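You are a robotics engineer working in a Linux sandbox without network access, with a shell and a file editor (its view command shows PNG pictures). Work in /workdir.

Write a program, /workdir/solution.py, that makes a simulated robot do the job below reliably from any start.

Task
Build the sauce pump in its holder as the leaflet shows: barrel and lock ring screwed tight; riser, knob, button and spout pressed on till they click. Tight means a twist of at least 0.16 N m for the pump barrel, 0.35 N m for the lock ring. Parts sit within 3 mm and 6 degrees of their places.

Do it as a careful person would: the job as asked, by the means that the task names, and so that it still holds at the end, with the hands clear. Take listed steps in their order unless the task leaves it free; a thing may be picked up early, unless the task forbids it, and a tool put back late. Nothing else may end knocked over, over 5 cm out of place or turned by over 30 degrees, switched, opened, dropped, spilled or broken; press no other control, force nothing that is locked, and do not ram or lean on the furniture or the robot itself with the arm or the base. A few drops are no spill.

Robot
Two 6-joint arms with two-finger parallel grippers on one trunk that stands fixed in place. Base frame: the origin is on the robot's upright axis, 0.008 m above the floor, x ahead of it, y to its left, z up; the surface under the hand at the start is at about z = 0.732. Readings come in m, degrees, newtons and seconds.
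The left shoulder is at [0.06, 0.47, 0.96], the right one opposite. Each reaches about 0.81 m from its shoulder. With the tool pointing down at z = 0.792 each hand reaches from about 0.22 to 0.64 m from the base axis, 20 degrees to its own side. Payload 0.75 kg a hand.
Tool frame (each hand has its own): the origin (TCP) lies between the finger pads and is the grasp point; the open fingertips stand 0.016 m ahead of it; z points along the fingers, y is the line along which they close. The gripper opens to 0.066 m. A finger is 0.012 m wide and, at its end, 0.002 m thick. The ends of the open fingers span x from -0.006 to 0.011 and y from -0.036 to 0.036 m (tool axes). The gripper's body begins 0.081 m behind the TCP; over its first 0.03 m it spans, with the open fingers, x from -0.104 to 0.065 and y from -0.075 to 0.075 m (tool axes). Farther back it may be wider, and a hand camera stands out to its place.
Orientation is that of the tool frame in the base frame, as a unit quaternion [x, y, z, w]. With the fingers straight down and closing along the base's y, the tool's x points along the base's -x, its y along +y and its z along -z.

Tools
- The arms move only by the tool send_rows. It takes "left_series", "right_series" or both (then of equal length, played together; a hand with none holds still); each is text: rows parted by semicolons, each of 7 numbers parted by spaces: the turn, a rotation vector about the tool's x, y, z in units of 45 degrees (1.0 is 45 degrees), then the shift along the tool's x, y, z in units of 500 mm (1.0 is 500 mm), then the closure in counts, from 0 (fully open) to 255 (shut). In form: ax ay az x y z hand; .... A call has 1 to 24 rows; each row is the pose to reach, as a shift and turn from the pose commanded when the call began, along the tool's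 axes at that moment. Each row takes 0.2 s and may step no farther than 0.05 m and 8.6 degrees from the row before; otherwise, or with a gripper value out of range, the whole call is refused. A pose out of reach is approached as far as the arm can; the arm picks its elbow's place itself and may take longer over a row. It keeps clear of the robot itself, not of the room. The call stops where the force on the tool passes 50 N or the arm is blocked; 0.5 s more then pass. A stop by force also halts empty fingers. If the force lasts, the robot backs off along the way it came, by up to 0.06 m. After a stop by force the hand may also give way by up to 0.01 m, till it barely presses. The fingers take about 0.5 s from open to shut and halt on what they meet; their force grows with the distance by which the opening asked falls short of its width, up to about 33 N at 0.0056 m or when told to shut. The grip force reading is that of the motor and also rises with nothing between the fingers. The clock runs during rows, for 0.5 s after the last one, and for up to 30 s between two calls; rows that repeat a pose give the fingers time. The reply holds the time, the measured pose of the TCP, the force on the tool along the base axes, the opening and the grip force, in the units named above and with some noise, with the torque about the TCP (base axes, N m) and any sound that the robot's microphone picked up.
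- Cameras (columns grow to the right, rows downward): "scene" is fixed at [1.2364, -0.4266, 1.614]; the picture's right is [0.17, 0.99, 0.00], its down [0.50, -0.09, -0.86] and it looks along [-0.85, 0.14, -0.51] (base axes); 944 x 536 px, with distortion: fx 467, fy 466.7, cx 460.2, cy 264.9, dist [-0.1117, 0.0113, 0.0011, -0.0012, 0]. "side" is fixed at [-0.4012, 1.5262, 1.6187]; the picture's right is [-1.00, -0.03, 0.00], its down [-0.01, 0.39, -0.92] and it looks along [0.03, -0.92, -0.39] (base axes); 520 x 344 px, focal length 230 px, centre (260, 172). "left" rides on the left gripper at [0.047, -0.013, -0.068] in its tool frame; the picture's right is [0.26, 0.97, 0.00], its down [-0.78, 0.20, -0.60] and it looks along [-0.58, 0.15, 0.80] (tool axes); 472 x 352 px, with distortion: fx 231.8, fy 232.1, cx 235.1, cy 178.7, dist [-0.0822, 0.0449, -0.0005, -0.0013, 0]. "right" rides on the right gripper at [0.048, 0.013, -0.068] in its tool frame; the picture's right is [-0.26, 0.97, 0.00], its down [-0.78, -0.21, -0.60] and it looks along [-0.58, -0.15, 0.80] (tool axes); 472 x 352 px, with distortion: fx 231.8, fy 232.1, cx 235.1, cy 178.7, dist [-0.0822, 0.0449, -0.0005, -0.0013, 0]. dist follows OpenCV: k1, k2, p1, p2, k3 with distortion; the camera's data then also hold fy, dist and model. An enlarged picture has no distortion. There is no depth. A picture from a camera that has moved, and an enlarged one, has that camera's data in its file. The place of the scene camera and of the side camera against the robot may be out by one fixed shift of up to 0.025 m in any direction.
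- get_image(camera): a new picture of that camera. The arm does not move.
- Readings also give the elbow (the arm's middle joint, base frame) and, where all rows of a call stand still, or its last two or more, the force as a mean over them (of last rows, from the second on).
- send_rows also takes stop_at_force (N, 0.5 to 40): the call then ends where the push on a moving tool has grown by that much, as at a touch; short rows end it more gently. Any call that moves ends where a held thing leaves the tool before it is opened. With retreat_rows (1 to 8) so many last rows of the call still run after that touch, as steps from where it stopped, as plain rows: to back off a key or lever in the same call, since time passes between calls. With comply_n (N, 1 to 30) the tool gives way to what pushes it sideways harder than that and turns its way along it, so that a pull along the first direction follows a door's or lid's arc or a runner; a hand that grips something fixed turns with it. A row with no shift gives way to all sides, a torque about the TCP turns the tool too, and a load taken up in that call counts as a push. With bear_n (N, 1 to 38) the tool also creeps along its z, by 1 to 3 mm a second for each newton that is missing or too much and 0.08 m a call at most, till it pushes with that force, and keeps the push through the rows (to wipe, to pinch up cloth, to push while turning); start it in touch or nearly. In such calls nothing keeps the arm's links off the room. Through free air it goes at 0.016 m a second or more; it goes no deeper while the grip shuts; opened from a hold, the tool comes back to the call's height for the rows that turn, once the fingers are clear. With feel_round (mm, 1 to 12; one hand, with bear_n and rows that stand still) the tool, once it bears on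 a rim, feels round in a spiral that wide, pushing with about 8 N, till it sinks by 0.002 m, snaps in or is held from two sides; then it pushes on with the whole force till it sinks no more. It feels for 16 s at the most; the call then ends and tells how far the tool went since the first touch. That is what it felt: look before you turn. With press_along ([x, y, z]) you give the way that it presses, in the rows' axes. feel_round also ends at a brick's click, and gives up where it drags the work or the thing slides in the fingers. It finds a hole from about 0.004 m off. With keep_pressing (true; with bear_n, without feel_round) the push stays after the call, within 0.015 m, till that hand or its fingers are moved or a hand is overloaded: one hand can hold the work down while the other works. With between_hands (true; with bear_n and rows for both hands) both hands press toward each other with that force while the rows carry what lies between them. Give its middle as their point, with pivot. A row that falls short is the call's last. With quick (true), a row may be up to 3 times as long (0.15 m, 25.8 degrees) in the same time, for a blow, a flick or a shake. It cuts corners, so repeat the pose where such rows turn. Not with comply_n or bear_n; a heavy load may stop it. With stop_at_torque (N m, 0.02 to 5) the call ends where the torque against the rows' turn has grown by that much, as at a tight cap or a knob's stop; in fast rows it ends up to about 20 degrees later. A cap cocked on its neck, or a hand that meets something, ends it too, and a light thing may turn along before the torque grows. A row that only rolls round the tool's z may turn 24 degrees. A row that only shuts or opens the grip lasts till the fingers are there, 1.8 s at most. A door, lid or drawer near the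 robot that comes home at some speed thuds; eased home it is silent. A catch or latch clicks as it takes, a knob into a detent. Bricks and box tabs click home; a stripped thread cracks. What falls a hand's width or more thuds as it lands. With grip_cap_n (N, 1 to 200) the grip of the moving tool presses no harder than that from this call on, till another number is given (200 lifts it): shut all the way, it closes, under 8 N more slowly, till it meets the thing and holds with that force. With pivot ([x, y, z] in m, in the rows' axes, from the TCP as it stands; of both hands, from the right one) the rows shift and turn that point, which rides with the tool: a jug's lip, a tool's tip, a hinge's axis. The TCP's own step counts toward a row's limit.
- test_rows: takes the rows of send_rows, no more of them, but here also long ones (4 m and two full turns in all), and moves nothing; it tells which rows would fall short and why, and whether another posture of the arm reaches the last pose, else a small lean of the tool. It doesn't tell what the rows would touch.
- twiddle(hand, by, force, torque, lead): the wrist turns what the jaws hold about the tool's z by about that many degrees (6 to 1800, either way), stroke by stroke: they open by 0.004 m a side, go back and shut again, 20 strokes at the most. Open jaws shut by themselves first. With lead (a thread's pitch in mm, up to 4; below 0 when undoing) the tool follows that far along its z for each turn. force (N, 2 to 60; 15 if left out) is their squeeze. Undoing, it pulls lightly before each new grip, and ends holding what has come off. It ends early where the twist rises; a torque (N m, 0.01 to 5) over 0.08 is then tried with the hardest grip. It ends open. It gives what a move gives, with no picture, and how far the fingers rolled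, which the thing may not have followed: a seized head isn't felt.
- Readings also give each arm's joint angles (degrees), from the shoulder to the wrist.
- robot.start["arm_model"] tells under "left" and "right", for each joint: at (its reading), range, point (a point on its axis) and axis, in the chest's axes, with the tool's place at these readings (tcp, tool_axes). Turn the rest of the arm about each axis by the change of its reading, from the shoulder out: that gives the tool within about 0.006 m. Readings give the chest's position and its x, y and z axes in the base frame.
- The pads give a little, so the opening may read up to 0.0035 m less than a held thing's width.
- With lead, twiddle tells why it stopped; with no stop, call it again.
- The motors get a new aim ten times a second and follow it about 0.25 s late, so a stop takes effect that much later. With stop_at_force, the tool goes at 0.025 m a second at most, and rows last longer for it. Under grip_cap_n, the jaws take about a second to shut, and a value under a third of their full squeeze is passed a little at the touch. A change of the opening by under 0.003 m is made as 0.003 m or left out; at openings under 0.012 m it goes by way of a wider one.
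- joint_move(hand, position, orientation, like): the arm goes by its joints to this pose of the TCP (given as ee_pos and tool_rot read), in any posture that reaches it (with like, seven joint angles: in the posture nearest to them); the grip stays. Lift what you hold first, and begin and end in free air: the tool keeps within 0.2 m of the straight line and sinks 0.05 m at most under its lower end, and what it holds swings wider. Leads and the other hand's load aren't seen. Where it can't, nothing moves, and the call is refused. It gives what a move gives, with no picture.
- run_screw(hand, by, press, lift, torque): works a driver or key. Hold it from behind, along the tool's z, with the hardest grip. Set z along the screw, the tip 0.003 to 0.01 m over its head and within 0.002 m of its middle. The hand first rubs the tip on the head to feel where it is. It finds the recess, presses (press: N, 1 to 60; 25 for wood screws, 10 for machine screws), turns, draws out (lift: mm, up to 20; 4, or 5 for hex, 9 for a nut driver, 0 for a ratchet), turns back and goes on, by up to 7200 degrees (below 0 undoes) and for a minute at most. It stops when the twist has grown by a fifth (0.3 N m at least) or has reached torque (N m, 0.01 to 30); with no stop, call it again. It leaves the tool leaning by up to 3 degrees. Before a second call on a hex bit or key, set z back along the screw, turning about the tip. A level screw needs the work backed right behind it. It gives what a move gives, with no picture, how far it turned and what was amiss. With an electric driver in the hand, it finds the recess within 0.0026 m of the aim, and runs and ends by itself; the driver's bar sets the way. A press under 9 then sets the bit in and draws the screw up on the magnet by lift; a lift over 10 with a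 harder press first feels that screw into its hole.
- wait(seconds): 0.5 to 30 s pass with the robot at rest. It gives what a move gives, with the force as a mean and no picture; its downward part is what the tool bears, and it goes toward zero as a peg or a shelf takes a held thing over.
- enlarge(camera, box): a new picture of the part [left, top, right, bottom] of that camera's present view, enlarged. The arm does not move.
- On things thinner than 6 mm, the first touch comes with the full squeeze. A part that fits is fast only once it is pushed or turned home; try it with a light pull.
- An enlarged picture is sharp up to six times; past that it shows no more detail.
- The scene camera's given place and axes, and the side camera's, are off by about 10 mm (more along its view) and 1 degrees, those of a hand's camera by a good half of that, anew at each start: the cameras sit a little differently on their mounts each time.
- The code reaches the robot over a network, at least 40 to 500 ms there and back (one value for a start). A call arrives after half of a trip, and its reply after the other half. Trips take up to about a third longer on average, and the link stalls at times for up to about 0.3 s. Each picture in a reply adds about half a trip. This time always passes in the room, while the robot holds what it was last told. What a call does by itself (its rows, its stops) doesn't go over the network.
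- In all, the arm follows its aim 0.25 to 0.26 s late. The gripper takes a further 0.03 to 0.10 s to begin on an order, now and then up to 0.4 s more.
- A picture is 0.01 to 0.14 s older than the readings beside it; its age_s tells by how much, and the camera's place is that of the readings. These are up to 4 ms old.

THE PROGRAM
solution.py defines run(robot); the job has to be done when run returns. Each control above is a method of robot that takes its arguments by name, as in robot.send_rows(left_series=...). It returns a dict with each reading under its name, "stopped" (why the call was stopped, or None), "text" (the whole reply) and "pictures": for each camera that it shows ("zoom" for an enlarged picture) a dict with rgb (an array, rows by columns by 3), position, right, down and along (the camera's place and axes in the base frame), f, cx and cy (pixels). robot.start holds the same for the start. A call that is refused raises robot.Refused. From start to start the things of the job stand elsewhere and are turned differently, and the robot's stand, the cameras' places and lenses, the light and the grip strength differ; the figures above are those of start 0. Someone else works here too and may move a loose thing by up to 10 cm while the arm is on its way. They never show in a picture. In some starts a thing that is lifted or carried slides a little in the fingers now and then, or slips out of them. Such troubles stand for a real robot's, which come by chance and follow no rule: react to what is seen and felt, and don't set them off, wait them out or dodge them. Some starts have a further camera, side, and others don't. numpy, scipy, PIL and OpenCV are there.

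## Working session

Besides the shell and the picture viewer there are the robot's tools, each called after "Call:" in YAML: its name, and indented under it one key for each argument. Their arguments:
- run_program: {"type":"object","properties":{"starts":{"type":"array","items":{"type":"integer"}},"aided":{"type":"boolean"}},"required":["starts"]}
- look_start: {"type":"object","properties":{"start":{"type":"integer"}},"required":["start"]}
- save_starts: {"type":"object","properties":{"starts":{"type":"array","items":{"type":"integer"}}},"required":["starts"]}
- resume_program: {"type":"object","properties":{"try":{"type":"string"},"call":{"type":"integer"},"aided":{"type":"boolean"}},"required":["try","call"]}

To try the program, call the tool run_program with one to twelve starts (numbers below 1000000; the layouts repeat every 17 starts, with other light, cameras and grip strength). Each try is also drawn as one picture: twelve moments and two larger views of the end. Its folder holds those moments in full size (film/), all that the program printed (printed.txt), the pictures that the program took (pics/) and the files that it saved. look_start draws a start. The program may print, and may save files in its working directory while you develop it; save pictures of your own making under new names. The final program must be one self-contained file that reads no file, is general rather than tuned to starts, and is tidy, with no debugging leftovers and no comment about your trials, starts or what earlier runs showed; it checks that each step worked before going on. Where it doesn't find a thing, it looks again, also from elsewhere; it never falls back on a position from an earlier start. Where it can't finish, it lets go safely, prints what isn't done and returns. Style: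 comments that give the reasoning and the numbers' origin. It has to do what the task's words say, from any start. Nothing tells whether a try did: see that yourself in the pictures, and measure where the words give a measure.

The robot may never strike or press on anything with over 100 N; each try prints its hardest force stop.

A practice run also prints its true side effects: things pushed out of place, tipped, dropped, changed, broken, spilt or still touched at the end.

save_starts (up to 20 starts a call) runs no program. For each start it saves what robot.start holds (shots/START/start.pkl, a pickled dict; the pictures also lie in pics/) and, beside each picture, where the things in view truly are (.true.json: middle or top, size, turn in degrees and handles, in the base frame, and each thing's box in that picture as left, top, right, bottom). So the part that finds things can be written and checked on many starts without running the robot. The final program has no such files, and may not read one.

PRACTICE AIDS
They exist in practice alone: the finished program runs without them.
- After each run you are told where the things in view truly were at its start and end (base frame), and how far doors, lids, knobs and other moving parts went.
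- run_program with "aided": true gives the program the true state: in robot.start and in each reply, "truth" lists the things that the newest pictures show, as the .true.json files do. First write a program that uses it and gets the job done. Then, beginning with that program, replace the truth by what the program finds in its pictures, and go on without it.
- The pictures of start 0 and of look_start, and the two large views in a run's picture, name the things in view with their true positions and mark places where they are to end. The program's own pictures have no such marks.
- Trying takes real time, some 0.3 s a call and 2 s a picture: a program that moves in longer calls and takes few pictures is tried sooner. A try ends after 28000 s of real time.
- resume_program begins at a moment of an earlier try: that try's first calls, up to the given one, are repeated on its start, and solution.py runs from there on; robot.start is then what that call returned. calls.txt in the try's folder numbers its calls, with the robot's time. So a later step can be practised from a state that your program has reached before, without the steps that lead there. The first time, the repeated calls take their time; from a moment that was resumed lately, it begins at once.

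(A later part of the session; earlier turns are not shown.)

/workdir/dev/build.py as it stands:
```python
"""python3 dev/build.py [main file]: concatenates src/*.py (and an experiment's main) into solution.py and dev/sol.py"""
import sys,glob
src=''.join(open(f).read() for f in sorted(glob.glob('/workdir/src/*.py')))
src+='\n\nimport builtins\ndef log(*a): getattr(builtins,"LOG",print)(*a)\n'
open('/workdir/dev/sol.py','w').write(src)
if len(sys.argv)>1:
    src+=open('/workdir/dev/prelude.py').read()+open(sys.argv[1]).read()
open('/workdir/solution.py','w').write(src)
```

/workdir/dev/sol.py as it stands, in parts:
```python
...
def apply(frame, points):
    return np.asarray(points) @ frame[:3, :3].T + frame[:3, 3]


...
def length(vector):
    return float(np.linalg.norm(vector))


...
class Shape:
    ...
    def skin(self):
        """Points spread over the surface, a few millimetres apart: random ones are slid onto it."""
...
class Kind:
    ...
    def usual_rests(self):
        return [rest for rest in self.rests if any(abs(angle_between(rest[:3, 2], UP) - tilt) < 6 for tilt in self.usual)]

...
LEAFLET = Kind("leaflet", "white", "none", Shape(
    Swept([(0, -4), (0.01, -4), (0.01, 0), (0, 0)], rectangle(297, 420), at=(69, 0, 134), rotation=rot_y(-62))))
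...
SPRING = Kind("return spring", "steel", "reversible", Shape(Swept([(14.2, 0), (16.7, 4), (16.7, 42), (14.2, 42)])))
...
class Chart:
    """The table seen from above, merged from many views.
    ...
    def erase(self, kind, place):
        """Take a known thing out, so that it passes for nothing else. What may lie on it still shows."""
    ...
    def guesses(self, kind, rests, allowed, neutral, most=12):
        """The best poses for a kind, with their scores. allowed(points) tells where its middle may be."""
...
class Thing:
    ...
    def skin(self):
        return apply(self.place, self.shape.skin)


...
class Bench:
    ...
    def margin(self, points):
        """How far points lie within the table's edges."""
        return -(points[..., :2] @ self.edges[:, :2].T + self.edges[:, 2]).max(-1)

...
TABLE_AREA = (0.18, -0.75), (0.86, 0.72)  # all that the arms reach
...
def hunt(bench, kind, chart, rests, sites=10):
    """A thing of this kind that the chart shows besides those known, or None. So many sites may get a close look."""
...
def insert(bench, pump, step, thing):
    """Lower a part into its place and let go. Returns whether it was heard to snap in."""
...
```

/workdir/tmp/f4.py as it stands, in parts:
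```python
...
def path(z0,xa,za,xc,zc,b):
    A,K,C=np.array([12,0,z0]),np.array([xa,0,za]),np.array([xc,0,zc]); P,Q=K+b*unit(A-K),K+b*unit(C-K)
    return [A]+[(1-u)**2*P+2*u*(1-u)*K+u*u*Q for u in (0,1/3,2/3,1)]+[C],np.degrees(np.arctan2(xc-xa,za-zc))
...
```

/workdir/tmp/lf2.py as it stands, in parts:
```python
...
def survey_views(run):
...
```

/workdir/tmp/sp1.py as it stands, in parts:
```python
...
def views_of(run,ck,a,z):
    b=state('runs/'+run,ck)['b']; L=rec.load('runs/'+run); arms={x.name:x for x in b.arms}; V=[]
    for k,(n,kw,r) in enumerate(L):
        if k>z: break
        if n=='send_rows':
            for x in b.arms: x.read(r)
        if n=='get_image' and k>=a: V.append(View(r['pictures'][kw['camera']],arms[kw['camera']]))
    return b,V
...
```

```bash
cd /workdir && ls && wc -l src/*.py && cat src/k_search.py
```

```text
dev
pics
runs
shots
solution.py
src
start0
tmp
   107 src/a_geometry.py
   286 src/b_arm.py
    64 src/c_view.py
    96 src/d_calibrate.py
   179 src/e_shapes.py
   154 src/f_parts.py
    27 src/g_gripper.py
   154 src/h_fit.py
   196 src/i_find.py
   184 src/j_bench.py
   198 src/k_search.py
   226 src/l_plan.py
   277 src/m_handle.py
   473 src/n_build.py
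  2621 total


# ---------------------------------------------------------------- taking stock

TABLE_AREA = (0.18, -0.75), (0.86, 0.72)  # all that the arms reach
# Close-ups meet 40 to 75 % of a thing's lines where it is, and a quarter at the most where it is not.
FOUND = 0.3


def sunk(bench, kind, place, *but):
    """How deep a thing would be in the table or in the things known."""
    points = apply(place, kind.shape.skin[::3])
    depths = [shape.depth(apply(inverse(its_place), points)).min() for shape, its_place in bench.hiders(*but)
              if length(apply(its_place, shape.middle) - points.mean(0)) < shape.radius + kind.shape.radius]
    return -min([points[:, 2].min() - bench.table, *depths])


def is_known(bench, kind, place):
    return any(other.kind is kind and length(other.middle - apply(place, kind.shape.middle)) < 6 * MM for other in bench.things)


def glints_on(carrier, most=4):
    """Guesses for a ball on a carrier: the level or hollow spots over which its close-ups show a glint."""
    low, high = carrier.shape.points.min(0), carrier.shape.points.max(0)
    heights = np.arange(high[2] + 9 * MM, 8 * MM, -MM)
    columns = np.stack(np.meshgrid(*[np.arange(low[k], high[k], 3 * MM) for k in (0, 1)], heights), -1)
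    touching = carrier.shape.depth(columns) < 8 * MM
    drop = touching.argmax(-1).astype(np.uint8)
    steady = (drop > 0) & (drop == cv2.dilate(drop, np.ones((3, 3))))
    middles = apply(carrier.place, columns[(*np.nonzero(steady), drop[steady])])
    scores, found = np.array([min(glint(view, middle) for view in carrier.views[-2:]) for middle in middles]), []
    while len(found) < most and scores.max() > 0.25:
        found.append((scores.max() / 2, pose(position=middles[scores.argmax()] - BALL.shape.middle)))
        scores[np.linalg.norm(middles - middles[scores.argmax()], axis=1) < 12 * MM] = 0
    return found


def suspects(bench, kind, chart, rests, carrier):
    """Rated poses where a thing of this kind may lie, on a carrier or (with None) anywhere."""
    outline_of_carrier = carrier and cKDTree(carrier.skin[:, :2])

    def allowed(points):
        return outline_of_carrier.query(points[:, :2])[0] < 10 * MM if carrier else bench.margin(points) > -0.05

    guesses = chart.guesses(kind, rests, allowed, bench.neutral, 8)
    if kind is LEAFLET:
        # It stands behind the work and faces the robot. No single view shows enough of it for a fit.
        return [(score, place) for score, place in guesses if min(place[0, 0], place[0, 3]) > 0.6]
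    if kind is BALL and not carrier:
        guesses = guesses[:4] + chart.sparkles(bench.neutral, allowed)
    elif kind is BALL and carrier.views:
        guesses += glints_on(carrier)
    rated = []
    for score, place in guesses:
        if score < 0.4 * guesses[0][0] and kind is not BALL:
            continue
        views = carrier and carrier.views or chart.best_views(apply(place, kind.shape.middle))
        # What lies on a carrier may lean on its rim.
        spread = (4, 4, 4, 6, 6, 6) if carrier else (4, 4, 2, 2, 2, 6) if kind in PARTS else (4, 4, 1, 0.3, 0.3, 3)
        place, share = match(kind, [place], views, spread, [(carrier.shape, carrier.place)] if carrier else [])
        rating = (share + 0.5 * score) * ramp(sunk(bench, kind, place), 12 * MM, 5 * MM)
        if kind is BALL and views:
            rating *= 0.25 + 0.75 * ramp(np.mean([glint(view, apply(place, kind.shape.middle)) for view in views]), 0.05, 0.3)
        rated.append((rating * (not is_known(bench, kind, place)), place))
    return rated


def examine(bench, kind, places):
    """Take two close-ups where these poses lie. Returns how well the best of them proves true, and that thing."""
    def merit(place, share):
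        # The table's height is known to 2 mm, and the shapes overlap by up to 1 mm where they touch.
        overlap = sunk(bench, kind, place) - 1 * MM - 2 * MM * (apply(place, kind.shape.points)[:, 2].min() < bench.table)
        return share * ramp(overlap, min(8 * MM, 0.4 * kind.shape.radius), 0)

    thing = Thing(kind, places[0])
    try:
        for slant in (15, 40):
            bench.look(thing, slant, 15 * MM)
    except Trouble:
        log("unseen", kind.name, thing.middle.round(3), extra(bench.working))
        return 0, None
    if kind.symmetry != "ball" and abs(thing.place[2, 2]) < 0.7:
        # A lying thing is easily taken end for end, and may have rolled.
        places += [turned(thing.place, rot_z(180), thing.middle), *kind.rolls(places[0])[1:]]
    fits = [match(kind, [place], thing.views, (5, 5, 3, 4, 4, 6), bench.hiders()) for place in places]
    place, share = max(fits, key=lambda entry: merit(*entry))
    if kind in PARTS and kind is not BALL and 0.5 * FOUND < share < 1.5 * FOUND:
        # It may lean, or rest on another face.
        foot = np.r_[apply(place, kind.shape.middle)[:2], thing.skin[:, 2].min()]
        places = [turned(place, rot(turn), thing.middle) for turn in np.radians(20) * np.vstack([np.eye(3), -np.eye(3)])]
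        places += [pose(rot_z(yaw), foot) @ rest for rest in kind.rests for yaw in kind.headings(rest, 24)]
        fits += [match(kind, [place], thing.views, (5, 5, 3, 8, 8, 10), bench.hiders()) for place in places]
    thing.place = kind.like(max(fits, key=lambda entry: merit(*entry))[0])
    share = bench.measure(thing, (1.5, 1.5, 1.5, 2, 2, 2))
    log("examined", kind.name, thing.middle.round(3), round(share, 2), round(sunk(bench, kind, thing.place) / MM, 1), round(merit(thing.place, share), 2))
    return merit(thing.place, share) * (not is_known(bench, kind, thing.place)), thing


def hunt(bench, kind, chart, rests, sites=10):
    """A thing of this kind that the chart shows besides those known, or None. So many sites may get a close look."""
    rated = suspects(bench, kind, chart, rests, None)
    rating, place = max(rated, key=itemgetter(0), default=(0, None))
    if kind in (LEAFLET, DISH):
        # These are only to be kept clear of, so they need no close look.
        return Thing(kind, place) if rating > (0.55 if kind is DISH else 0.07) else None
    if rating > 0.7 and kind not in (HOLDER, BOARD, BALL):
        return Thing(kind, place)
    for carrier in bench.things:
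        if carrier.kind in CARRIERS and kind not in (HOLDER, BOARD) and (rating < 0.45 or kind is BALL):
            rated += suspects(bench, kind, chart, rests, carrier)
    places = [place for rating, place in sorted(rated, key=itemgetter(0), reverse=True) if rating > 0.15]
    best = (FOUND, None)
    for count in range(sites):
        # A middling fit counts only if the next few sites do no better.
        if not places or best[1] and best[0] > FOUND + 0.15 - 0.04 * count:
            break
        site = [length(apply(place, kind.shape.middle) - apply(places[0], kind.shape.middle)) < 0.6 * kind.shape.radius + 4 * MM
                for place in places]
        best = max(best, examine(bench, kind, [place for place, here in zip(places, site) if here][:5]), key=itemgetter(0))
        places = [place for place, here in zip(places, site) if not here]
    return best[1]


def sweep(bench):
    """Pictures of the whole table."""
    views = []
    for arm in bench.arms:
        for q in SURVEY:
            bench.travel(arm, q)
            views.append(arm.picture())
    return views


def take_stock(bench):
    """Calibrate, then find the things; the plainest first, so that they no longer pass for the harder ones."""
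    for arm in bench.arms:
        arm.follow(arm.arc(arm.q, PARKED))
    views = sweep(bench)
    bench.table, veins = calibrate(bench.arms, views, bench.table)
    bench.edges = ConvexHull(veins).equations
    log("calibrated", round(bench.table, 4), len(veins))
    chart = Chart(views, bench.table, *TABLE_AREA)
    # The tall things come before any that need a close look, which brings the hand low.
    for kind in (LID, LEAFLET, PISTON, DISH, BLOCK, HOLDER, BOARD, GUIDE, BUTTON, RING, LOCK_RING, KNOB, SPRING,
                 BARREL, RISER, SPOUT, BALL):
        for _ in range(kind.count):
            thing = hunt(bench, kind, chart, kind.usual_rests())
            log("stock", kind.name, thing and thing.middle.round(3))
            if thing:
                bench.things.append(thing)
                chart.erase(kind, thing.place)
                if kind is LID:
                    bench.neutral = chart.cast_of(kind, thing.place)
        dishes = [thing.place for thing in bench.things if thing.kind is DISH]
        if kind is DISH and dishes:
            nearest = max(dishes, key=lambda place: place[1, 3])
            bench.things.append(Thing(RECIPE_CORNER, nearest @ pose(rot_z(180 * (nearest[0, 0] < 0)))))


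def chart_around(bench, points, level):
    """A chart of a level within 16 cm of the way between two points, from new pictures."""
    low, high, views = np.min(points, axis=0)[:2], np.max(points, axis=0)[:2], []
    along = np.linspace(*points, int(length(high - low) / 0.12) + 1)[:, :2]
    for x, y in [*(along[-1] + 0.07 * np.array([(1, 1), (1, -1), (-1, -1), (-1, 1)])), *along[::-1]]:
        try:
            arm, q = bench.viewpoint(bench.arms, Thing(LID, pose(position=[x, y, level])), 10)
            bench.travel(arm, q)
        except Trouble:
            continue
        views.append(arm.picture())
    return Chart(views, level, low - 0.16, high + 0.16)


def find_again(bench, kind, *points):
    """Look for a thing that is missing, however it lies: between the two points where it got lost, then everywhere."""
    def charts():
        if points:
            yield chart_around(bench, points, bench.table), 4
        for lid in bench.things:
            if lid.kind is LID and lid.place[2, 3] > bench.table + Chart.CEILING:
                yield chart_around(bench, [lid.middle] * 2, lid.place[2, 3]), 3
        yield Chart(sweep(bench), bench.table, *TABLE_AREA), 10

    def search(chart, sites, *choices):
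        for other in bench.things:
            if np.abs(other.skin[:, 2] - chart.table - Chart.CEILING / 2).min() < Chart.CEILING / 2:
                chart.erase(other.kind, other.place)
        return next(filter(None, (hunt(bench, kind, chart, rests, sites) for rests in choices)), None)

    # Of a long part that stands, only the top shows from above. That takes a chart of a higher level.
    higher = Chart.CEILING + 2 * Chart.LAYER
    standing = [shifted(rest, -higher * UP) for rest in kind.rests if apply(rest, kind.shape.points)[:, 2].max() > 1.4 * higher]
    for chart, sites in charts():
        thing = (standing and search(Chart(chart.views, chart.table + higher, chart.low, chart.high), 2, standing)
                 or search(chart, sites, *(kind.usual_rests(), kind.rests)[:len(kind.rests)]))
        if thing:
            return thing
    raise Trouble(f"the {kind.name} is nowhere to be seen")
```

```bash
cd /workdir && cat src/i_find.py && cat tmp/sp2.py tmp/sp1.py
```

```text
# ---------------------------------------------------------------- finding things

def ramp(values, start, end):
    return np.clip((values - start) / (end - start), 0, 1)


def tint(colours, name, neutral):
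    """How much a colour is of that name (0 to 1).

    Colours are logarithms of the ratio to the bare table's, so that grey things show the cast given as neutral.
    """
    light, cast = colours.mean(-1), colours[..., ::2] - colours[..., 1:2]
    if neutral is None:
        return np.ones_like(light)
    red, blue = np.moveaxis(cast - neutral, -1, 0)
    plain = ramp(np.hypot(red, blue) - length(neutral), 0.3, 0.1)
    grey = ramp((cast @ neutral + 0.001) / (neutral @ neutral + 0.002), 0.1, 0.6)
    return {"green": lambda: ramp(red + blue, -0.2, -0.45) * ramp(red, -0.02, -0.15),
            "yellow": lambda: ramp(cast[..., 1], 0, -0.15) * ramp(blue, -0.2, -0.35) * ramp(np.abs(red - 0.1), 0.35, 0.2),
            "red": lambda: ramp(red, 0.35, 0.55),
            "blue": lambda: ramp(blue - red, 0.2, 0.4),
            "black": lambda: ramp(light, -0.15, -0.45) * plain,
            "white": lambda: ramp(light, -0.1, 0.2) * grey * plain,
            "steel": lambda: (0.25 + 0.75 * grey) * plain}[name]()


def seen_from_above(kind, rest, ceiling):
    """What shows from above: points and directions of the level lines, points of the faces and points just beside."""
    shape, back, chance = kind.shape, inverse(rest), np.random.default_rng(0)
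    eyes = apply(back, [rot_z(way) @ rot_y(slant) @ UP for way, slant in ((0, 0), (40, 50), (130, 65), (220, 80), (310, 35))])
    # Glints on a steel tube run like its outlines as seen from the side.
    shiny = kind.colour == "steel" and abs(rest[2, 2]) < 0.5 and kind is not SPRING
    lined = SPRING_COILS if kind is SPRING and abs(rest[2, 2]) < 0.5 else shape
    points, tangents = (np.vstack(column) for column in
                        zip(*[lined.lines(eye, shape.radius / 40) for eye in eyes[:5 if shiny else 1]]))
    shown = ~lined.hides(points, eyes[0])
    points, tangents = apply(rest, points[shown]), tangents[shown] @ rest[:3, :3].T
    level = np.abs(tangents[:, 2]) < (0.1 if shiny else 0.9)
    keep = chance.permutation(np.nonzero(level & (points[:, 2] > -2 * MM) & (points[:, 2] < ceiling))[0])[:150]
    corners = apply(rest, shape.points)
    columns = np.repeat(chance.uniform(corners.min(0) - 14 * MM, corners.max(0) + 14 * MM, (1500, 1, 3)), 58, axis=1)
    columns[..., 2] = np.linspace(ceiling, 1 * MM, 58)
    depths = shape.depth(apply(back, columns))
    faces = columns[np.arange(len(columns)), (depths < 0).argmax(1)][depths.min(1) < 0]
    # The holder is known by its black wall, not by its plate.
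    faces = faces[faces[:, 2] > 10 * MM] if shape is HOLDER.shape else faces
    beside = columns[np.arange(len(columns)), depths.argmin(1)][np.abs(depths.min(1) - 10 * MM) < 4 * MM]
    return points[keep], np.arctan2(tangents[keep, 1], tangents[keep, 0]), faces[:48], beside[:48]


class Chart:
    """The table seen from above, merged from many views.

    Each view is laid on a stack of level planes. A thing's level edges fall together only on the plane at their own
    height, where they add up, while shadows, glints and edges at other heights blur away.
    """
    CELL, LAYER, LAYERS = 1.5 * MM, 4 * MM, 15
    CEILING = (LAYERS - 1) * LAYER

    def __init__(self, views, table, low, high):
        self.views, self.table, self.low, self.high = views, table, np.array(low), high
        size = 8 * np.ceil((np.array(high) - low) / self.CELL / 8).astype(int)
        self.edges = np.zeros((self.LAYERS, *size, 2), np.float32)
        self.colours = np.zeros((self.LAYERS, *size, 3), np.float32)
        self.seen = np.zeros((self.LAYERS, *size), np.float32)
        coarse = self.low + (np.stack(np.indices(size // 8), -1) * 8 + 3.5) * self.CELL
        for view in views:
            self.add(view, coarse)
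        self.edges /= self.seen[..., None] + 0.3
        self.colours /= self.seen[..., None] + 1e-6
        self.colours = self.colours.astype(np.float16)
        self.sharp = self.edges.view(np.complex64)[..., 0]
        self.soft = np.empty_like(self.sharp)
        for layer, soft in zip(self.edges, self.soft):
            soft[:] = cv2.GaussianBlur(layer, (0, 0), 2.2).view(np.complex64)[..., 0]
            layer[:] = cv2.GaussianBlur(layer, (0, 0), 0.6)
        self.open = (self.seen[2] > 0.1).astype(np.float32)
        del self.seen

    def add(self, view, coarse):
        clear = view.clear().astype(np.float32)
        picture = np.dstack([view.rgb.astype(np.float32), clear])
        for layer in range(self.LAYERS):
            grid = np.dstack([coarse, np.full(coarse.shape[:2], self.table + layer * self.LAYER)])
            pixels, away = view.project(grid), np.linalg.norm(grid - view.eye, axis=-1)
            # Steep, near views show a thing most as it looks from above.
            weight = np.clip(((view.eye[2] - grid[..., 2]) / away - 0.6) / 0.3, 0, 1) * np.minimum(0.3 / away, 1) ** 2
            rows, columns = np.nonzero(weight * view.contains(pixels, -10))
            if not len(rows):
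                continue
            part = np.s_[rows.min():rows.max() + 1, columns.min():columns.max() + 1]
            cells = layer, *[slice(8 * span.start, 8 * span.stop) for span in part]
            pixels, weight = (cv2.resize(a[part].astype(np.float32), None, fx=8, fy=8) for a in (pixels, weight))
            flat = sample(picture, pixels)
            weight *= cv2.erode(flat[..., 3], np.ones((5, 5)), borderValue=0)
            if layer == 0:
                bare = np.median(flat[::4, ::4, :3][weight[::4, ::4] > 0], axis=0) if weight[::4, ::4].any() else None
            if bare is None:
                return
            field = edge_field(flat[..., :3])
            self.edges[cells] += field * (weight / (np.hypot(field[..., 0], field[..., 1]) + 0.35))[..., None]
            self.colours[cells] += np.log((flat[..., :3] + 8) / (bare + 8)) * weight[..., None]
            self.seen[cells] += weight

    def best_views(self, point, count=4):
        """The views that show a point nearest and steepest, the best one last."""
        showing = [view for view in self.views if view.contains(view.project(point), 15) and not any(
            shape.hides(apply(inverse(place), [point]), apply(inverse(place), view.eye)) for shape, place in view.hiders)]
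        return sorted(showing, key=lambda view: (view.eye[2] - point[2]) / length(view.eye - point) ** 2)[-count:]

    def cells(self, points):
        """Steps through the flattened stack that make up these offsets."""
        rows, columns = self.open.shape
        steps = np.round(points / [self.CELL, self.CELL, self.LAYER]).astype(int)
        return (steps[..., 2] * rows + steps[..., 0]) * columns + steps[..., 1]

    def erase(self, kind, place):
        """Take a known thing out, so that it passes for nothing else. What may lie on it still shows."""
        corners = (apply(place, kind.shape.points)[:, :2] - self.low) / self.CELL
        mask = cv2.fillConvexPoly(np.zeros(self.open.shape, np.uint8),
                                  cv2.convexHull(corners[:, ::-1].round().astype(np.int32)), 1)
        rows, columns = np.nonzero(cv2.dilate(mask, cv2.getStructuringElement(cv2.MORPH_ELLIPSE, (7, 7))))
        carries = kind in CARRIERS
        self.open[rows, columns] = np.minimum(self.open[rows, columns], 0.6 * carries)
        if carries:
            lines = apply(place, kind.shape.lines(apply(inverse(place), place[:3, 3] + UP), self.CELL)[0])
            # On a plane above or below it, an edge is smeared by about a third of the difference in height.
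            tree = cKDTree((lines - np.r_[self.low, self.table]) * [1, 1, 0.15])
            for layer in range(self.LAYERS):
                spots = np.c_[rows * self.CELL, columns * self.CELL, np.full(len(rows), 0.15 * layer * self.LAYER)]
                near = tree.query(spots, distance_upper_bound=5 * MM)[0]
                self.sharp[layer, rows, columns] *= near > 3 * MM
                self.soft[layer, rows, columns] *= near > 4.5 * MM

    def cast_of(self, kind, place):
        """The cast that a white or steel thing shows."""
        rest = shifted(place, -np.r_[place[:2, 3], self.table])
        faces = seen_from_above(kind, rest, self.CEILING)[2] + np.r_[place[:2, 3] - self.low, 0]
        colour = np.median(self.colours.reshape(-1, 3).take(self.cells(faces), axis=0, mode="clip"), axis=0)
        return (colour[::2] - colour[1]).astype(np.float32)

    def match(self, edges, tints, pattern, spots, yaw, share=1):
        """How well a pattern, turned by yaw, fits at each of these spots (offsets from the chart's corner)."""
        points, angles, faces, beside = (column[:int(share * len(column)) + 1] for column in pattern)
        lines, inner, outer = (field.take(self.cells(spots)[:, None] + self.cells(marks @ rot_z(yaw).T), mode="clip")
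                               for field, marks in ((edges, points), (tints, faces), (tints, beside)))
        lines = (lines @ np.exp(2j * (angles + np.radians(yaw))).astype(np.complex64)).real / max(len(angles), 1)
        return (lines + 0.1) * (inner.mean(1) - 0.6 * outer.mean(1)).clip(0)

    def guesses(self, kind, rests, allowed, neutral, most=12):
        """The best poses for a kind, with their scores. allowed(points) tells where its middle may be."""
        tints = np.array([np.minimum(tint(layer.astype(np.float32), kind.colour, neutral), self.open)
                          for layer in self.colours], np.float32)
        grid = np.argwhere(self.open[::4, ::4]) * 4 * self.CELL
        grid = np.c_[grid, np.zeros(len(grid))]
        corner = np.r_[self.low, self.table]
        grid = grid[allowed(corner + grid)]
        near = (np.argwhere(np.ones((7, 7, 3))) - [3, 3, 0]) * [self.CELL, self.CELL, self.LAYER]
        found = []
        for rest in rests if len(grid) else ():
            pattern = seen_from_above(kind, rest, self.CEILING)
            step = min(12, np.degrees(9 * MM / kind.shape.radius))
            yaws = kind.headings(rest, step)
            scores = np.array([self.match(self.soft, tints, pattern, grid, yaw, 0.33) for yaw in yaws])
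            for _ in range(4 * most):
                i, j = np.unravel_index(scores.argmax(), scores.shape)
                if scores[i, j] <= 0:
                    break
                scores[np.ix_(np.abs(wrap(yaws - yaws[i])) < 2.5 * step,
                              np.abs(grid - grid[j]).max(1) < 0.4 * kind.shape.radius + 4 * MM)] = 0
                fine = yaws[i] + step * np.array([-0.5, -0.25, 0, 0.25, 0.5] if len(yaws) > 1 else [0])
                close = np.array([self.match(self.sharp, tints, pattern, grid[j] + near, yaw) for yaw in fine])
                # Most things lie on the table itself rather than on the board or on the holder's plate.
                close *= 1 - 15 * near[:, 2]
                a, b = np.unravel_index(close.argmax(), close.shape)
                found.append((close[a, b], pose(rot_z(fine[a]), corner + grid[j] + near[b]) @ rest))
        best = []
        for score, place in sorted(found, key=lambda entry: -entry[0]):
            if all(kind.apart(place, other) > 0.3 * kind.shape.radius + 4 * MM for _, other in best):
                best.append((score, place))
        return best[:most]

    def sparkles(self, neutral, allowed, most=8):
        """Guesses for a ball on the open table. Its outline hardly shows, but it is a small spot of high contrast."""
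        colours = self.colours[2].astype(np.float32)
        contrast = np.linalg.norm(colours - cv2.GaussianBlur(colours, (0, 0), 2.5), axis=-1)
        radii = np.hypot(*np.mgrid[-12:13, -12:13]) * self.CELL
        disc, around = (mask / mask.sum() for mask in (radii <= 8 * MM, np.abs(radii - 15 * MM) <= 3 * MM))
        scores = (cv2.filter2D(contrast, -1, disc - 2 * around) * (self.open == 1)
                  * cv2.filter2D(tint(colours, "steel", neutral), -1, disc))
        cells = np.argwhere((scores == cv2.dilate(scores, np.ones((11, 11)))) & (scores > 0))
        spots = np.c_[self.low + cells * self.CELL, np.full(len(cells), self.table)]
        found = [(2 * scores[tuple(cell)], pose(position=spot)) for cell, spot in zip(cells, spots) if allowed(spot[None])]
        return sorted(found, key=lambda entry: -entry[0])[:most]
import sys; sys.path.insert(0,'tmp')
from sp1 import *
from lf2 import survey_views
def test(run,a,z,p,area=None):
    b0,V0=survey_views(run); b0.things=[]; lf=hunt(b0,LEAFLET,Chart(V0,b0.table,(.54,-.45),(.86,.6)),LEAFLET.usual_rests())
    b,V=views_of(run,'s4.pkl',a,z); b.things=[t for t in b.things if t.kind not in(SPRING,LEAFLET)]+[lf]; p=np.array(p)
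    c=Chart(V,b.table,*(area or TABLE_AREA))
    for o in b.things:
        if np.abs(o.skin[:,2]-c.table-Chart.CEILING/2).min()<Chart.CEILING/2: c.erase(o.kind,o.place)
    g=c.guesses(SPRING,SPRING.rests,lambda P:b.margin(P)>-.05,b.neutral,8)
    f=lambda L:[(round(float(s),2),round(length(apply(P,SPRING.shape.middle)[:2]-p)*1e3),round(P[2,2])) for s,P in L]
    print(run,len(V),f(g)); print('   ',f(sorted(suspects(b,SPRING,c,SPRING.rests,None),key=lambda e:-e[0])))
    print('   carriers',f(sorted(sum([suspects(b,SPRING,c,SPRING.rests,t) for t in b.things if t.kind in CARRIERS],[]),key=lambda e:-e[0]))[:8])
if __name__=='__main__':
    test('051_start81',450,462,(.632,.272),((.42,-.08),(.76,.3))); test('051_start81',495,561,(.632,.272))
    test('045_start51',323,340,(.509,.276)); test('046_start70',354,369,(.665,.265))
import sys; sys.path.insert(0,'dev')
from off import *
def views_of(run,ck,a,z):
    b=state('runs/'+run,ck)['b']; L=rec.load('runs/'+run); arms={x.name:x for x in b.arms}; V=[]
    for k,(n,kw,r) in enumerate(L):
        if k>z: break
        if n=='send_rows':
            for x in b.arms: x.read(r)
        if n=='get_image' and k>=a: V.append(View(r['pictures'][kw['camera']],arms[kw['camera']]))
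    return b,V
if __name__=='__main__':
    rows=[]
    for a,z in((450,462),(495,561)):
        b,V=views_of('051_start81','s4.pkl',a,z); p=np.array([.632,.272,.751])
        c=Chart(V,b.table,p[:2]-.09,p[:2]+.09); ims=[]
        for v in c.best_views(p,4):
            x,y=v.project(p).astype(int); im=cv2.getRectSubPix(v.rgb,(80,80),(float(x),float(y))); ims.append(cv2.resize(im,(240,240),interpolation=cv2.INTER_CUBIC))
        ims+=[np.zeros((240,240,3),np.uint8)]*(4-len(ims))
        for l in(4,8):
            ims.append(cv2.resize(np.clip(128*np.exp(c.colours[l].astype(np.float32)),0,255).astype(np.uint8),(240,240)))
            ims.append(cv2.resize(np.dstack([np.clip(np.abs(c.sharp[l])*400,0,255).astype(np.uint8)]*3),(240,240)))
        rows.append(np.hstack(ims))
    cv2.imwrite('tmp/a.png',np.vstack(rows)[...,::-1])
```

```bash
cd /workdir && export OMP_NUM_THREADS=1 && cat > tmp/sp3.py <<'E'
import sys; sys.path.insert(0,'tmp')
from sp1 import *
from lf2 import survey_views
import time
def test(run,a,z,p,area=None):
    b0,V0=survey_views(run); b0.things=[]; lf=hunt(b0,LEAFLET,Chart(V0,b0.table,(.54,-.45),(.86,.6)),LEAFLET.usual_rests())
    b,V=views_of(run,'s4.pkl',a,z); b.things=[t for t in b.things if t.kind not in(SPRING,LEAFLET)]+[lf]; p=np.array(p)
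    c=Chart(V,b.table,*(area or TABLE_AREA))
    for o in b.things:
        if np.abs(o.skin[:,2]-c.table-Chart.CEILING/2).min()<Chart.CEILING/2: c.erase(o.kind,o.place)
    t=time.time()
    g=c.guesses(SPRING,SPRING.rests,lambda P:b.margin(P)>-.05,b.neutral,60)
    print(run,len(V),len(g),round(time.time()-t,1),[(k,round(float(s),2),round(length(apply(P,SPRING.shape.middle)[:2]-p)*1e3),round(P[2,2])) for k,(s,P) in enumerate(g) if k==0 or length(apply(P,SPRING.shape.middle)[:2]-p)<.03])
    print([(tuple(apply(P,SPRING.shape.middle)[:2].round(2).tolist()),round(P[2,2])) for s,P in g[:30]])
if __name__=='__main__':
    test('051_start81',450,462,(.632,.272),((.42,-.08),(.76,.3))); test('051_start81',495,561,(.632,.272))
    test('045_start51',323,340,(.509,.276)); test('046_start70',354,369,(.665,.265))
E
python3 dev/build.py >/dev/null; time python3 tmp/sp3.py; grep -n "SPRING" src/*.py | cut -c1-200
```

```text
051_start81 5 60 1.3 [(0, 0.15, 4, 0), (1, 0.14, 1, 0), (2, 0.14, 1, 0), (13, 0.11, 5, 0), (20, 0.11, 15, 0), (38, 0.1, 12, 0), (41, 0.1, 12, 0), (58, 0.09, 6, 0)]
[((0.63, 0.27), 0), ((0.63, 0.27), 0), ((0.63, 0.27), 0), ((0.68, -0.02), 0), ((0.68, -0.04), 0), ((0.5, 0.05), 0), ((0.68, -0.02), 0), ((0.7, 0.15), 0), ((0.47, 0.03), 0), ((0.5, 0.05), 0), ((0.7, 0.16), 0), ((0.68, -0.03), 0), ((0.45, 0.0), 0), ((0.63, 0.27), 0), ((0.51, 0.05), 0), ((0.69, 0.06), 0), ((0.48, 0.06), 0), ((0.69, 0.01), 0), ((0.69, 0.08), 0), ((0.52, 0.05), 0), ((0.63, 0.26), 0), ((0.7, 0.1), 0), ((0.46, 0.04), 0), ((0.67, -0.02), 0), ((0.46, -0.0), 0), ((0.71, 0.15), 0), ((0.45, 0.02), 0), ((0.68, -0.03), 0), ((0.69, 0.04), 0), ((0.46, 0.01), 0)]
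051_start81 32 60 2.1 [(0, 0.15, 708, 0)]
[((0.21, -0.3), 0), ((0.21, -0.31), 0), ((0.21, -0.33), 0), ((0.35, -0.73), 0), ((0.34, -0.73), 0), ((0.21, -0.3), 0), ((0.21, -0.3), 0), ((0.21, -0.38), 0), ((0.75, 0.47), 0), ((0.33, -0.74), 0), ((0.39, -0.73), 0), ((0.52, 0.5), 0), ((0.21, -0.28), 0), ((0.21, -0.36), 0), ((0.21, -0.4), 0), ((0.74, 0.47), 0), ((0.37, -0.73), 0), ((0.45, -0.0), 0), ((0.45, -0.02), 0), ((0.54, 0.48), 0), ((0.45, -0.02), 0), ((0.23, -0.25), 0), ((0.45, -0.04), 0), ((0.22, -0.25), 0), ((0.21, -0.28), 0), ((0.23, -0.27), 0), ((0.37, -0.74), 0), ((0.34, -0.74), 0), ((0.2, -0.52), 0), ((0.76, 0.47), 0)]
045_start51 5 60 1.8 [(0, 0.17, 83, 0), (17, 0.1, 4, 0), (20, 0.09, 2, 0), (31, 0.09, 5, 0), (38, 0.09, 3, 0), (46, 0.08, 15, 0)]
[((0.54, 0.35), 0), ((0.54, 0.35), 0), ((0.53, 0.36), 0), ((0.53, 0.37), 0), ((0.53, 0.36), 0), ((0.54, 0.36), 0), ((0.45, 0.3), 0), ((0.54, 0.34), 0), ((0.54, 0.35), 0), ((0.52, -0.01), 1), ((0.46, 0.3), 0), ((0.53, 0.36), 1), ((0.46, 0.3), 0), ((0.54, 0.35), 0), ((0.46, 0.29), 0), ((0.52, 0.01), 0), ((0.52, 0.03), 0), ((0.51, 0.28), 0), ((0.68, 0.12), 0), ((0.52, 0.04), 0), ((0.51, 0.28), 0), ((0.68, 0.09), 0), ((0.47, 0.3), 0), ((0.52, 0.06), 0), ((0.54, 0.33), 0), ((0.68, 0.07), 0), ((0.52, 0.02), 0), ((0.55, 0.35), 0), ((0.68, 0.11), 0), ((0.53, 0.37), 0)]
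046_start70 5 60 1.9 [(0, 0.17, 6, 0), (1, 0.16, 6, 0), (2, 0.15, 10, 0), (4, 0.14, 19, 0), (5, 0.13, 25, 0), (6, 0.13, 15, 0), (13, 0.12, 16, 0), (21, 0.11, 25, 0), (25, 0.11, 4, 0), (28, 0.11, 7, 0), (35, 0.11, 7, 0), (44, 0.1, 22, 0), (47, 0.1, 15, 0)]
[((0.67, 0.26), 0), ((0.67, 0.26), 0), ((0.67, 0.26), 0), ((0.84, 0.39), 0), ((0.68, 0.26), 0), ((0.69, 0.25), 0), ((0.68, 0.26), 0), ((0.82, 0.39), 0), ((0.51, 0.09), 0), ((0.84, 0.39), 0), ((0.51, 0.1), 0), ((0.84, 0.4), 0), ((0.84, 0.39), 0), ((0.68, 0.27), 0), ((0.5, 0.09), 0), ((0.43, -0.04), 0), ((0.82, 0.39), 0), ((0.8, 0.38), 0), ((0.47, 0.18), 0), ((0.51, 0.15), 0), ((0.51, 0.11), 0), ((0.68, 0.24), 0), ((0.8, 0.39), 0), ((0.5, 0.08), 0), ((0.84, 0.39), 0), ((0.66, 0.26), 0), ((0.79, 0.4), 0), ((0.51, 0.13), 0), ((0.66, 0.27), 0), ((0.45, 0.19), 0)]
src/f_parts.py:127:SPRING = Kind("return spring", "steel", "reversible", Shape(Swept([(14.2, 0), (16.7, 4), (16.7, 42), (14.2, 42)])))
src/f_parts.py:128:SPRING_ENVELOPE = Shape(Swept([(0, 0), (16.9, 0), (16.9, 44), (0, 44)]))
src/f_parts.py:129:SPRING_COILS = Shape(Wire([rot_z(angle) @ [15.2, 0, np.interp(angle, (0, 270, 2070, 2340), (1.6, 4.2, 40.8, 43.4))]
src/f_parts.py:153:PARTS = (BLOCK, BALL, BARREL, RISER, SPRING, PISTON, GUIDE, LID, LOCK_RING, RING, KNOB, BUTTON, SPOUT)
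src/h_fit.py:149:    if kind is not SPRING or abs(places[0][2, 2]) > 0.7:
src/h_fit.py:152:    place = likeliest(SPRING_ENVELOPE, places, [outlined(view, places[0][:3, 3]) for view in views], spread, hiders=hiders)[0]
src/h_fit.py:154:    return place, 1.4 * likeliest(SPRING_COILS, rolled, views, (1.5, 1.5, 1.5, 2, 2, 2), hiders=hiders)[1]
src/i_find.py:34:    shiny = kind.colour == "steel" and abs(rest[2, 2]) < 0.5 and kind is not SPRING
src/i_find.py:35:    lined = SPRING_COILS if kind is SPRING and abs(rest[2, 2]) < 0.5 else shape
src/k_search.py:144:    for kind in (LID, LEAFLET, PISTON, DISH, BLOCK, HOLDER, BOARD, GUIDE, BUTTON, RING, LOCK_RING, KNOB, SPRING,
src/l_plan.py:31:    SPRING: [Pinch((0, 0, 37), 34, 8), Pinch((0, 0, 22), 34, 8, 1), Pinch((0, 0, 41), 34, 2, 4)],
src/m_handle.py:12:    shape, view = (SPRING_ENVELOPE, outlined(view, thing.middle)) if thing.kind is SPRING else (thing.shape, view)
src/m_handle.py:40:    if share < max(FOUND, 0.9 * thing.clarity * (thing.kind is not SPRING)):
src/n_build.py:36:         Step(SPRING, BARREL, 0, 128, 27, short=76, opening=6),
real	0m32.111s
user	0m32.186s
sys	0m0.747s
```

```bash
cd /workdir && export OMP_NUM_THREADS=1 && python3 tmp/sp1.py && cat src/h_fit.py
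```

```text
# ---------------------------------------------------------------- fitting shapes to pictures

def edge_field(rgb, blur=0.7):
    """Per pixel the colour gradient as a vector of doubled angle, so that both senses of an edge count alike."""
    # The root evens out the contrast on black and on white parts.
    shades = cv2.GaussianBlur(np.sqrt(rgb.astype(np.float32) + 4), (0, 0), blur)
    gx, gy = (cv2.Sobel(shades, cv2.CV_32F, dx, 1 - dx, scale=1 / 8) for dx in (1, 0))
    field = np.dstack([(gx * gx - gy * gy).sum(-1), (2 * gx * gy).sum(-1)])
    return field / np.sqrt(np.hypot(field[..., :1], field[..., 1:]) + 1e-9)


def outlined(view, point):
    """The view with only the edges of the patches in which edges crowd. That outlines a spring, whose own are mostly glints."""
    def disc(width):
        return cv2.getStructuringElement(cv2.MORPH_ELLIPSE, (int(width * view.focal[0] / length(view.eye - point)) | 1,) * 2)

    strength, result = np.linalg.norm(view.edges, axis=-1), copy(view)
    busy = cv2.morphologyEx(cv2.GaussianBlur(strength / (strength + 0.5), (0, 0), 1), cv2.MORPH_CLOSE, disc(1.2 * MM))
    result.edges = edge_field(np.dstack([256 * cv2.morphologyEx(busy, cv2.MORPH_OPEN, disc(4 * MM)) ** 2] * 3), 1.5)
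    return result


def sample(image, pixels):
    """Values of an image at an array of rows by columns by 2 pixels."""
    return cv2.remap(image, pixels.astype(np.float32), None, cv2.INTER_LINEAR)


def glint(view, middle):
    """How much the brightest small spot stands out within a ball, as the logarithm of a ratio. Steel mirrors the lamps."""
    grid = np.stack(np.meshgrid(*[np.linspace(-9.6, 9.6, 49) * MM] * 2), -1)
    pixels = view.project(middle) + grid * view.focal / ((middle - view.eye) @ view.place[:3, 2])
    light = np.log(sample(view.rgb, pixels).min(-1) + 25.0)
    bars = np.ones((1, 13)), np.ones((13, 1)), np.eye(9), np.eye(9)[::-1]
    spots = np.min([cv2.morphologyEx(light, cv2.MORPH_TOPHAT, bar.astype(np.uint8)) for bar in bars], axis=0)
    return spots[np.hypot(*grid.T) < 5.2 * MM].max()


class Sighting:
    """The lines of a shape that one view should show, and how their pixels move when the shape moves."""

    def __init__(self, view, shape, place, moves, hiders):
        self.view = view
        eye = apply(inverse(place), view.eye)
        self.pixel = length(eye - shape.middle) / view.focal[0]
        points, tangents = shape.lines(eye, max(shape.radius / 25, 2.5 * self.pixel))
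        keep = np.nonzero(view.contains(view.project(apply(place, points)), 4))[0]
        for other, its_place in [(shape, place), *view.hiders, *hiders]:
            back = inverse(its_place)
            keep = keep[~other.hides(apply(back @ place, points[keep]), apply(back, view.eye))]
        self.points, self.tangents = points[keep], tangents[keep]
        self.follow(place, moves)

    def follow(self, place, moves):
        view, points = self.view, apply(place, self.points)
        self.pixels = view.project(points)
        ahead = unit(view.project(points + 0.1 * MM * self.tangents @ place[:3, :3].T) - self.pixels)
        self.across = np.c_[-ahead[:, 1], ahead[:, 0]]
        self.doubled = np.c_[self.across[:, 0] ** 2 - self.across[:, 1] ** 2, 2 * self.across.prod(1)]
        self.slopes = np.stack([view.project(apply(move, points)) - self.pixels for move in moves], -1) * 100

    def support(self, changes, blur):
        """For each change of pose, how well the lines then lie on edges, give or take blur (metres)."""
        field = self.view.edges
        strength = np.hypot(field[..., :1], field[..., 1:])
        field = cv2.GaussianBlur(field / (strength + 0.3), (0, 0), max(blur / self.pixel, 0.5))
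        every = slice(None, None, len(self.points) // 150 + 1)
        pixels = self.pixels[every] + np.einsum("pak,ck->cpa", self.slopes[every], changes)
        return (sample(field, pixels) * self.doubled[every]).sum(-1).mean(-1)

    def edges_near(self, reach):
        """Edges met across each line within reach (pixels): their offsets and how sure each is (0 to 1)."""
        offsets = np.arange(-reach - 3, reach + 3.1, 0.75)
        field = sample(self.view.edges, self.pixels[:, None] + offsets[:, None] * self.across[:, None])
        along = (field * self.doubled[:, None]).sum(-1)
        strength = np.maximum(along - 1.2 * np.sqrt(np.maximum((field ** 2).sum(-1) - along ** 2, 0)), 0)
        before, here, after = strength[:, :-2], strength[:, 1:-1], strength[:, 2:]
        # Sharpening leaves weak echoes beside each strong edge.
        strongest = cv2.dilate(here, np.ones((1, 9)))
        sure = (here > before) * (here >= after) * here ** 2 / (here ** 2 + 0.15 * strongest ** 2 + 0.012)
        shift = 0.375 * (after - before) / np.maximum(2 * here - before - after, 1e-6)
        return offsets[1:-1] + np.clip(shift, -0.4, 0.4), sure


def fit(shape, place, views, spread, frame=None, hiders=(), search=True):
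    """The pose near place that best lays the shape's lines on the views' edges, and the share of lines met.

    spread says how far off place may be along (mm) and about (degrees) the axes of frame.
    """
    frame = pose(position=apply(place, shape.middle)) if frame is None else frame
    spread = np.r_[np.array(spread[:3]) * MM, np.radians(spread[3:])]

    def moved(change):
        return frame @ pose(rot(change[3:] * spread[3:]), change[:3] * spread[:3]) @ inverse(frame)

    def look(change):
        seen = [Sighting(view, shape, moved(change) @ place, moves, hiders) for view in views]
        return [sighting for sighting in seen if len(sighting.points) >= 8]

    moves, change = [moved(0.01 * step) for step in np.eye(6)], np.zeros(6)
    sightings = look(change)
    if not sightings:
        return place, 0.0
    width = max(spread[:3].max(), spread[3:].max() * shape.radius)
    if search:
        # Random poses, drawn ever closer round the best ones so far.
        chance, best = np.random.default_rng(0), np.zeros((1, 6))
        for scale in (1, 0.4, 0.16):
            changes = best[chance.integers(len(best), size=1200)] + scale * chance.normal(size=(1200, 6))
            support = sum(sighting.support(changes, 0.2 * scale * width) for sighting in sightings)
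            best = changes[np.argsort(-support * np.exp(-0.01 * (changes ** 2).sum(1)))[:8]]
        change, width = best[0], 0.25 * width
        sightings = look(change) or sightings
    # The cameras' places are known to a millimetre only, so each view but the last may shift by about that much.
    state = np.r_[change, np.zeros(2 * len(sightings))]
    for tolerance in (width, width / 2, width / 4, 0, 0, 0, 0):
        information, pull, met = np.eye(len(state)), -state, []
        for k, sighting in enumerate(sightings):
            own, play = np.r_[:6, 6 + 2 * k, 7 + 2 * k], (sighting is not sightings[-1]) * 0.7 * MM / sighting.pixel
            sighting.follow(moved(state[:6]) @ place, moves)
            sighting.pixels += play * state[own[6:]]
            # The shapes are measured to about 0.2 mm.
            sigma = max(max(tolerance, 0.25 * MM) / sighting.pixel, 0.9)
            offsets, sure = sighting.edges_near(3 * sigma)
            chances = sure * np.exp(-0.5 * (offsets / sigma) ** 2)
            total = chances.sum(1)
            slopes = np.c_[np.einsum("pak,pa->pk", sighting.slopes, sighting.across), play * sighting.across]
            # Neighbouring points err alike, so a view counts as 40 measurements at the most.
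            weight = min(1, 40 / len(total)) / sigma ** 2 / (total + 0.15)
            information[np.ix_(own, own)] += slopes.T @ (slopes * (weight * total)[:, None])
            pull[own] += slopes.T @ (weight * (chances * offsets).sum(1))
            met.append(chances.max(1))
        state = state + 1.2 * np.linalg.solve(information, pull)
    return moved(state[:6]) @ place, float(np.concatenate(met).mean())


def likeliest(shape, places, views, spread, frame=None, hiders=()):
    """The fit for which the most lines speak, beyond the fifth that chance may meet. Near ties go to the first pose."""
    fits = [fit(shape, place, views, spread, frame, hiders) for place in places]
    evidence = [(share - 0.2) * sum(len(Sighting(view, shape, place, [np.eye(4)], hiders).points) for view in views)
                for place, share in fits]
    evidence[0] += 0.2 * abs(evidence[0])
    return fits[np.argmax(evidence)]


def match(kind, places, views, spread, hiders):
    """The likeliest pose of a thing in close-ups, and the share of its lines that are met."""
    if kind is not SPRING or abs(places[0][2, 2]) > 0.7:
        return likeliest(kind.shape, places, views, spread, hiders=hiders)
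    # A lying spring is placed by its outline, and proved by its coils, of whose many lines a smaller share is met.
    place = likeliest(SPRING_ENVELOPE, places, [outlined(view, places[0][:3, 3]) for view in views], spread, hiders=hiders)[0]
    rolled = [place @ pose(rot_z(roll)) for roll in (0, 180)]
    return place, 1.4 * likeliest(SPRING_COILS, rolled, views, (1.5, 1.5, 1.5, 2, 2, 2), hiders=hiders)[1]
```

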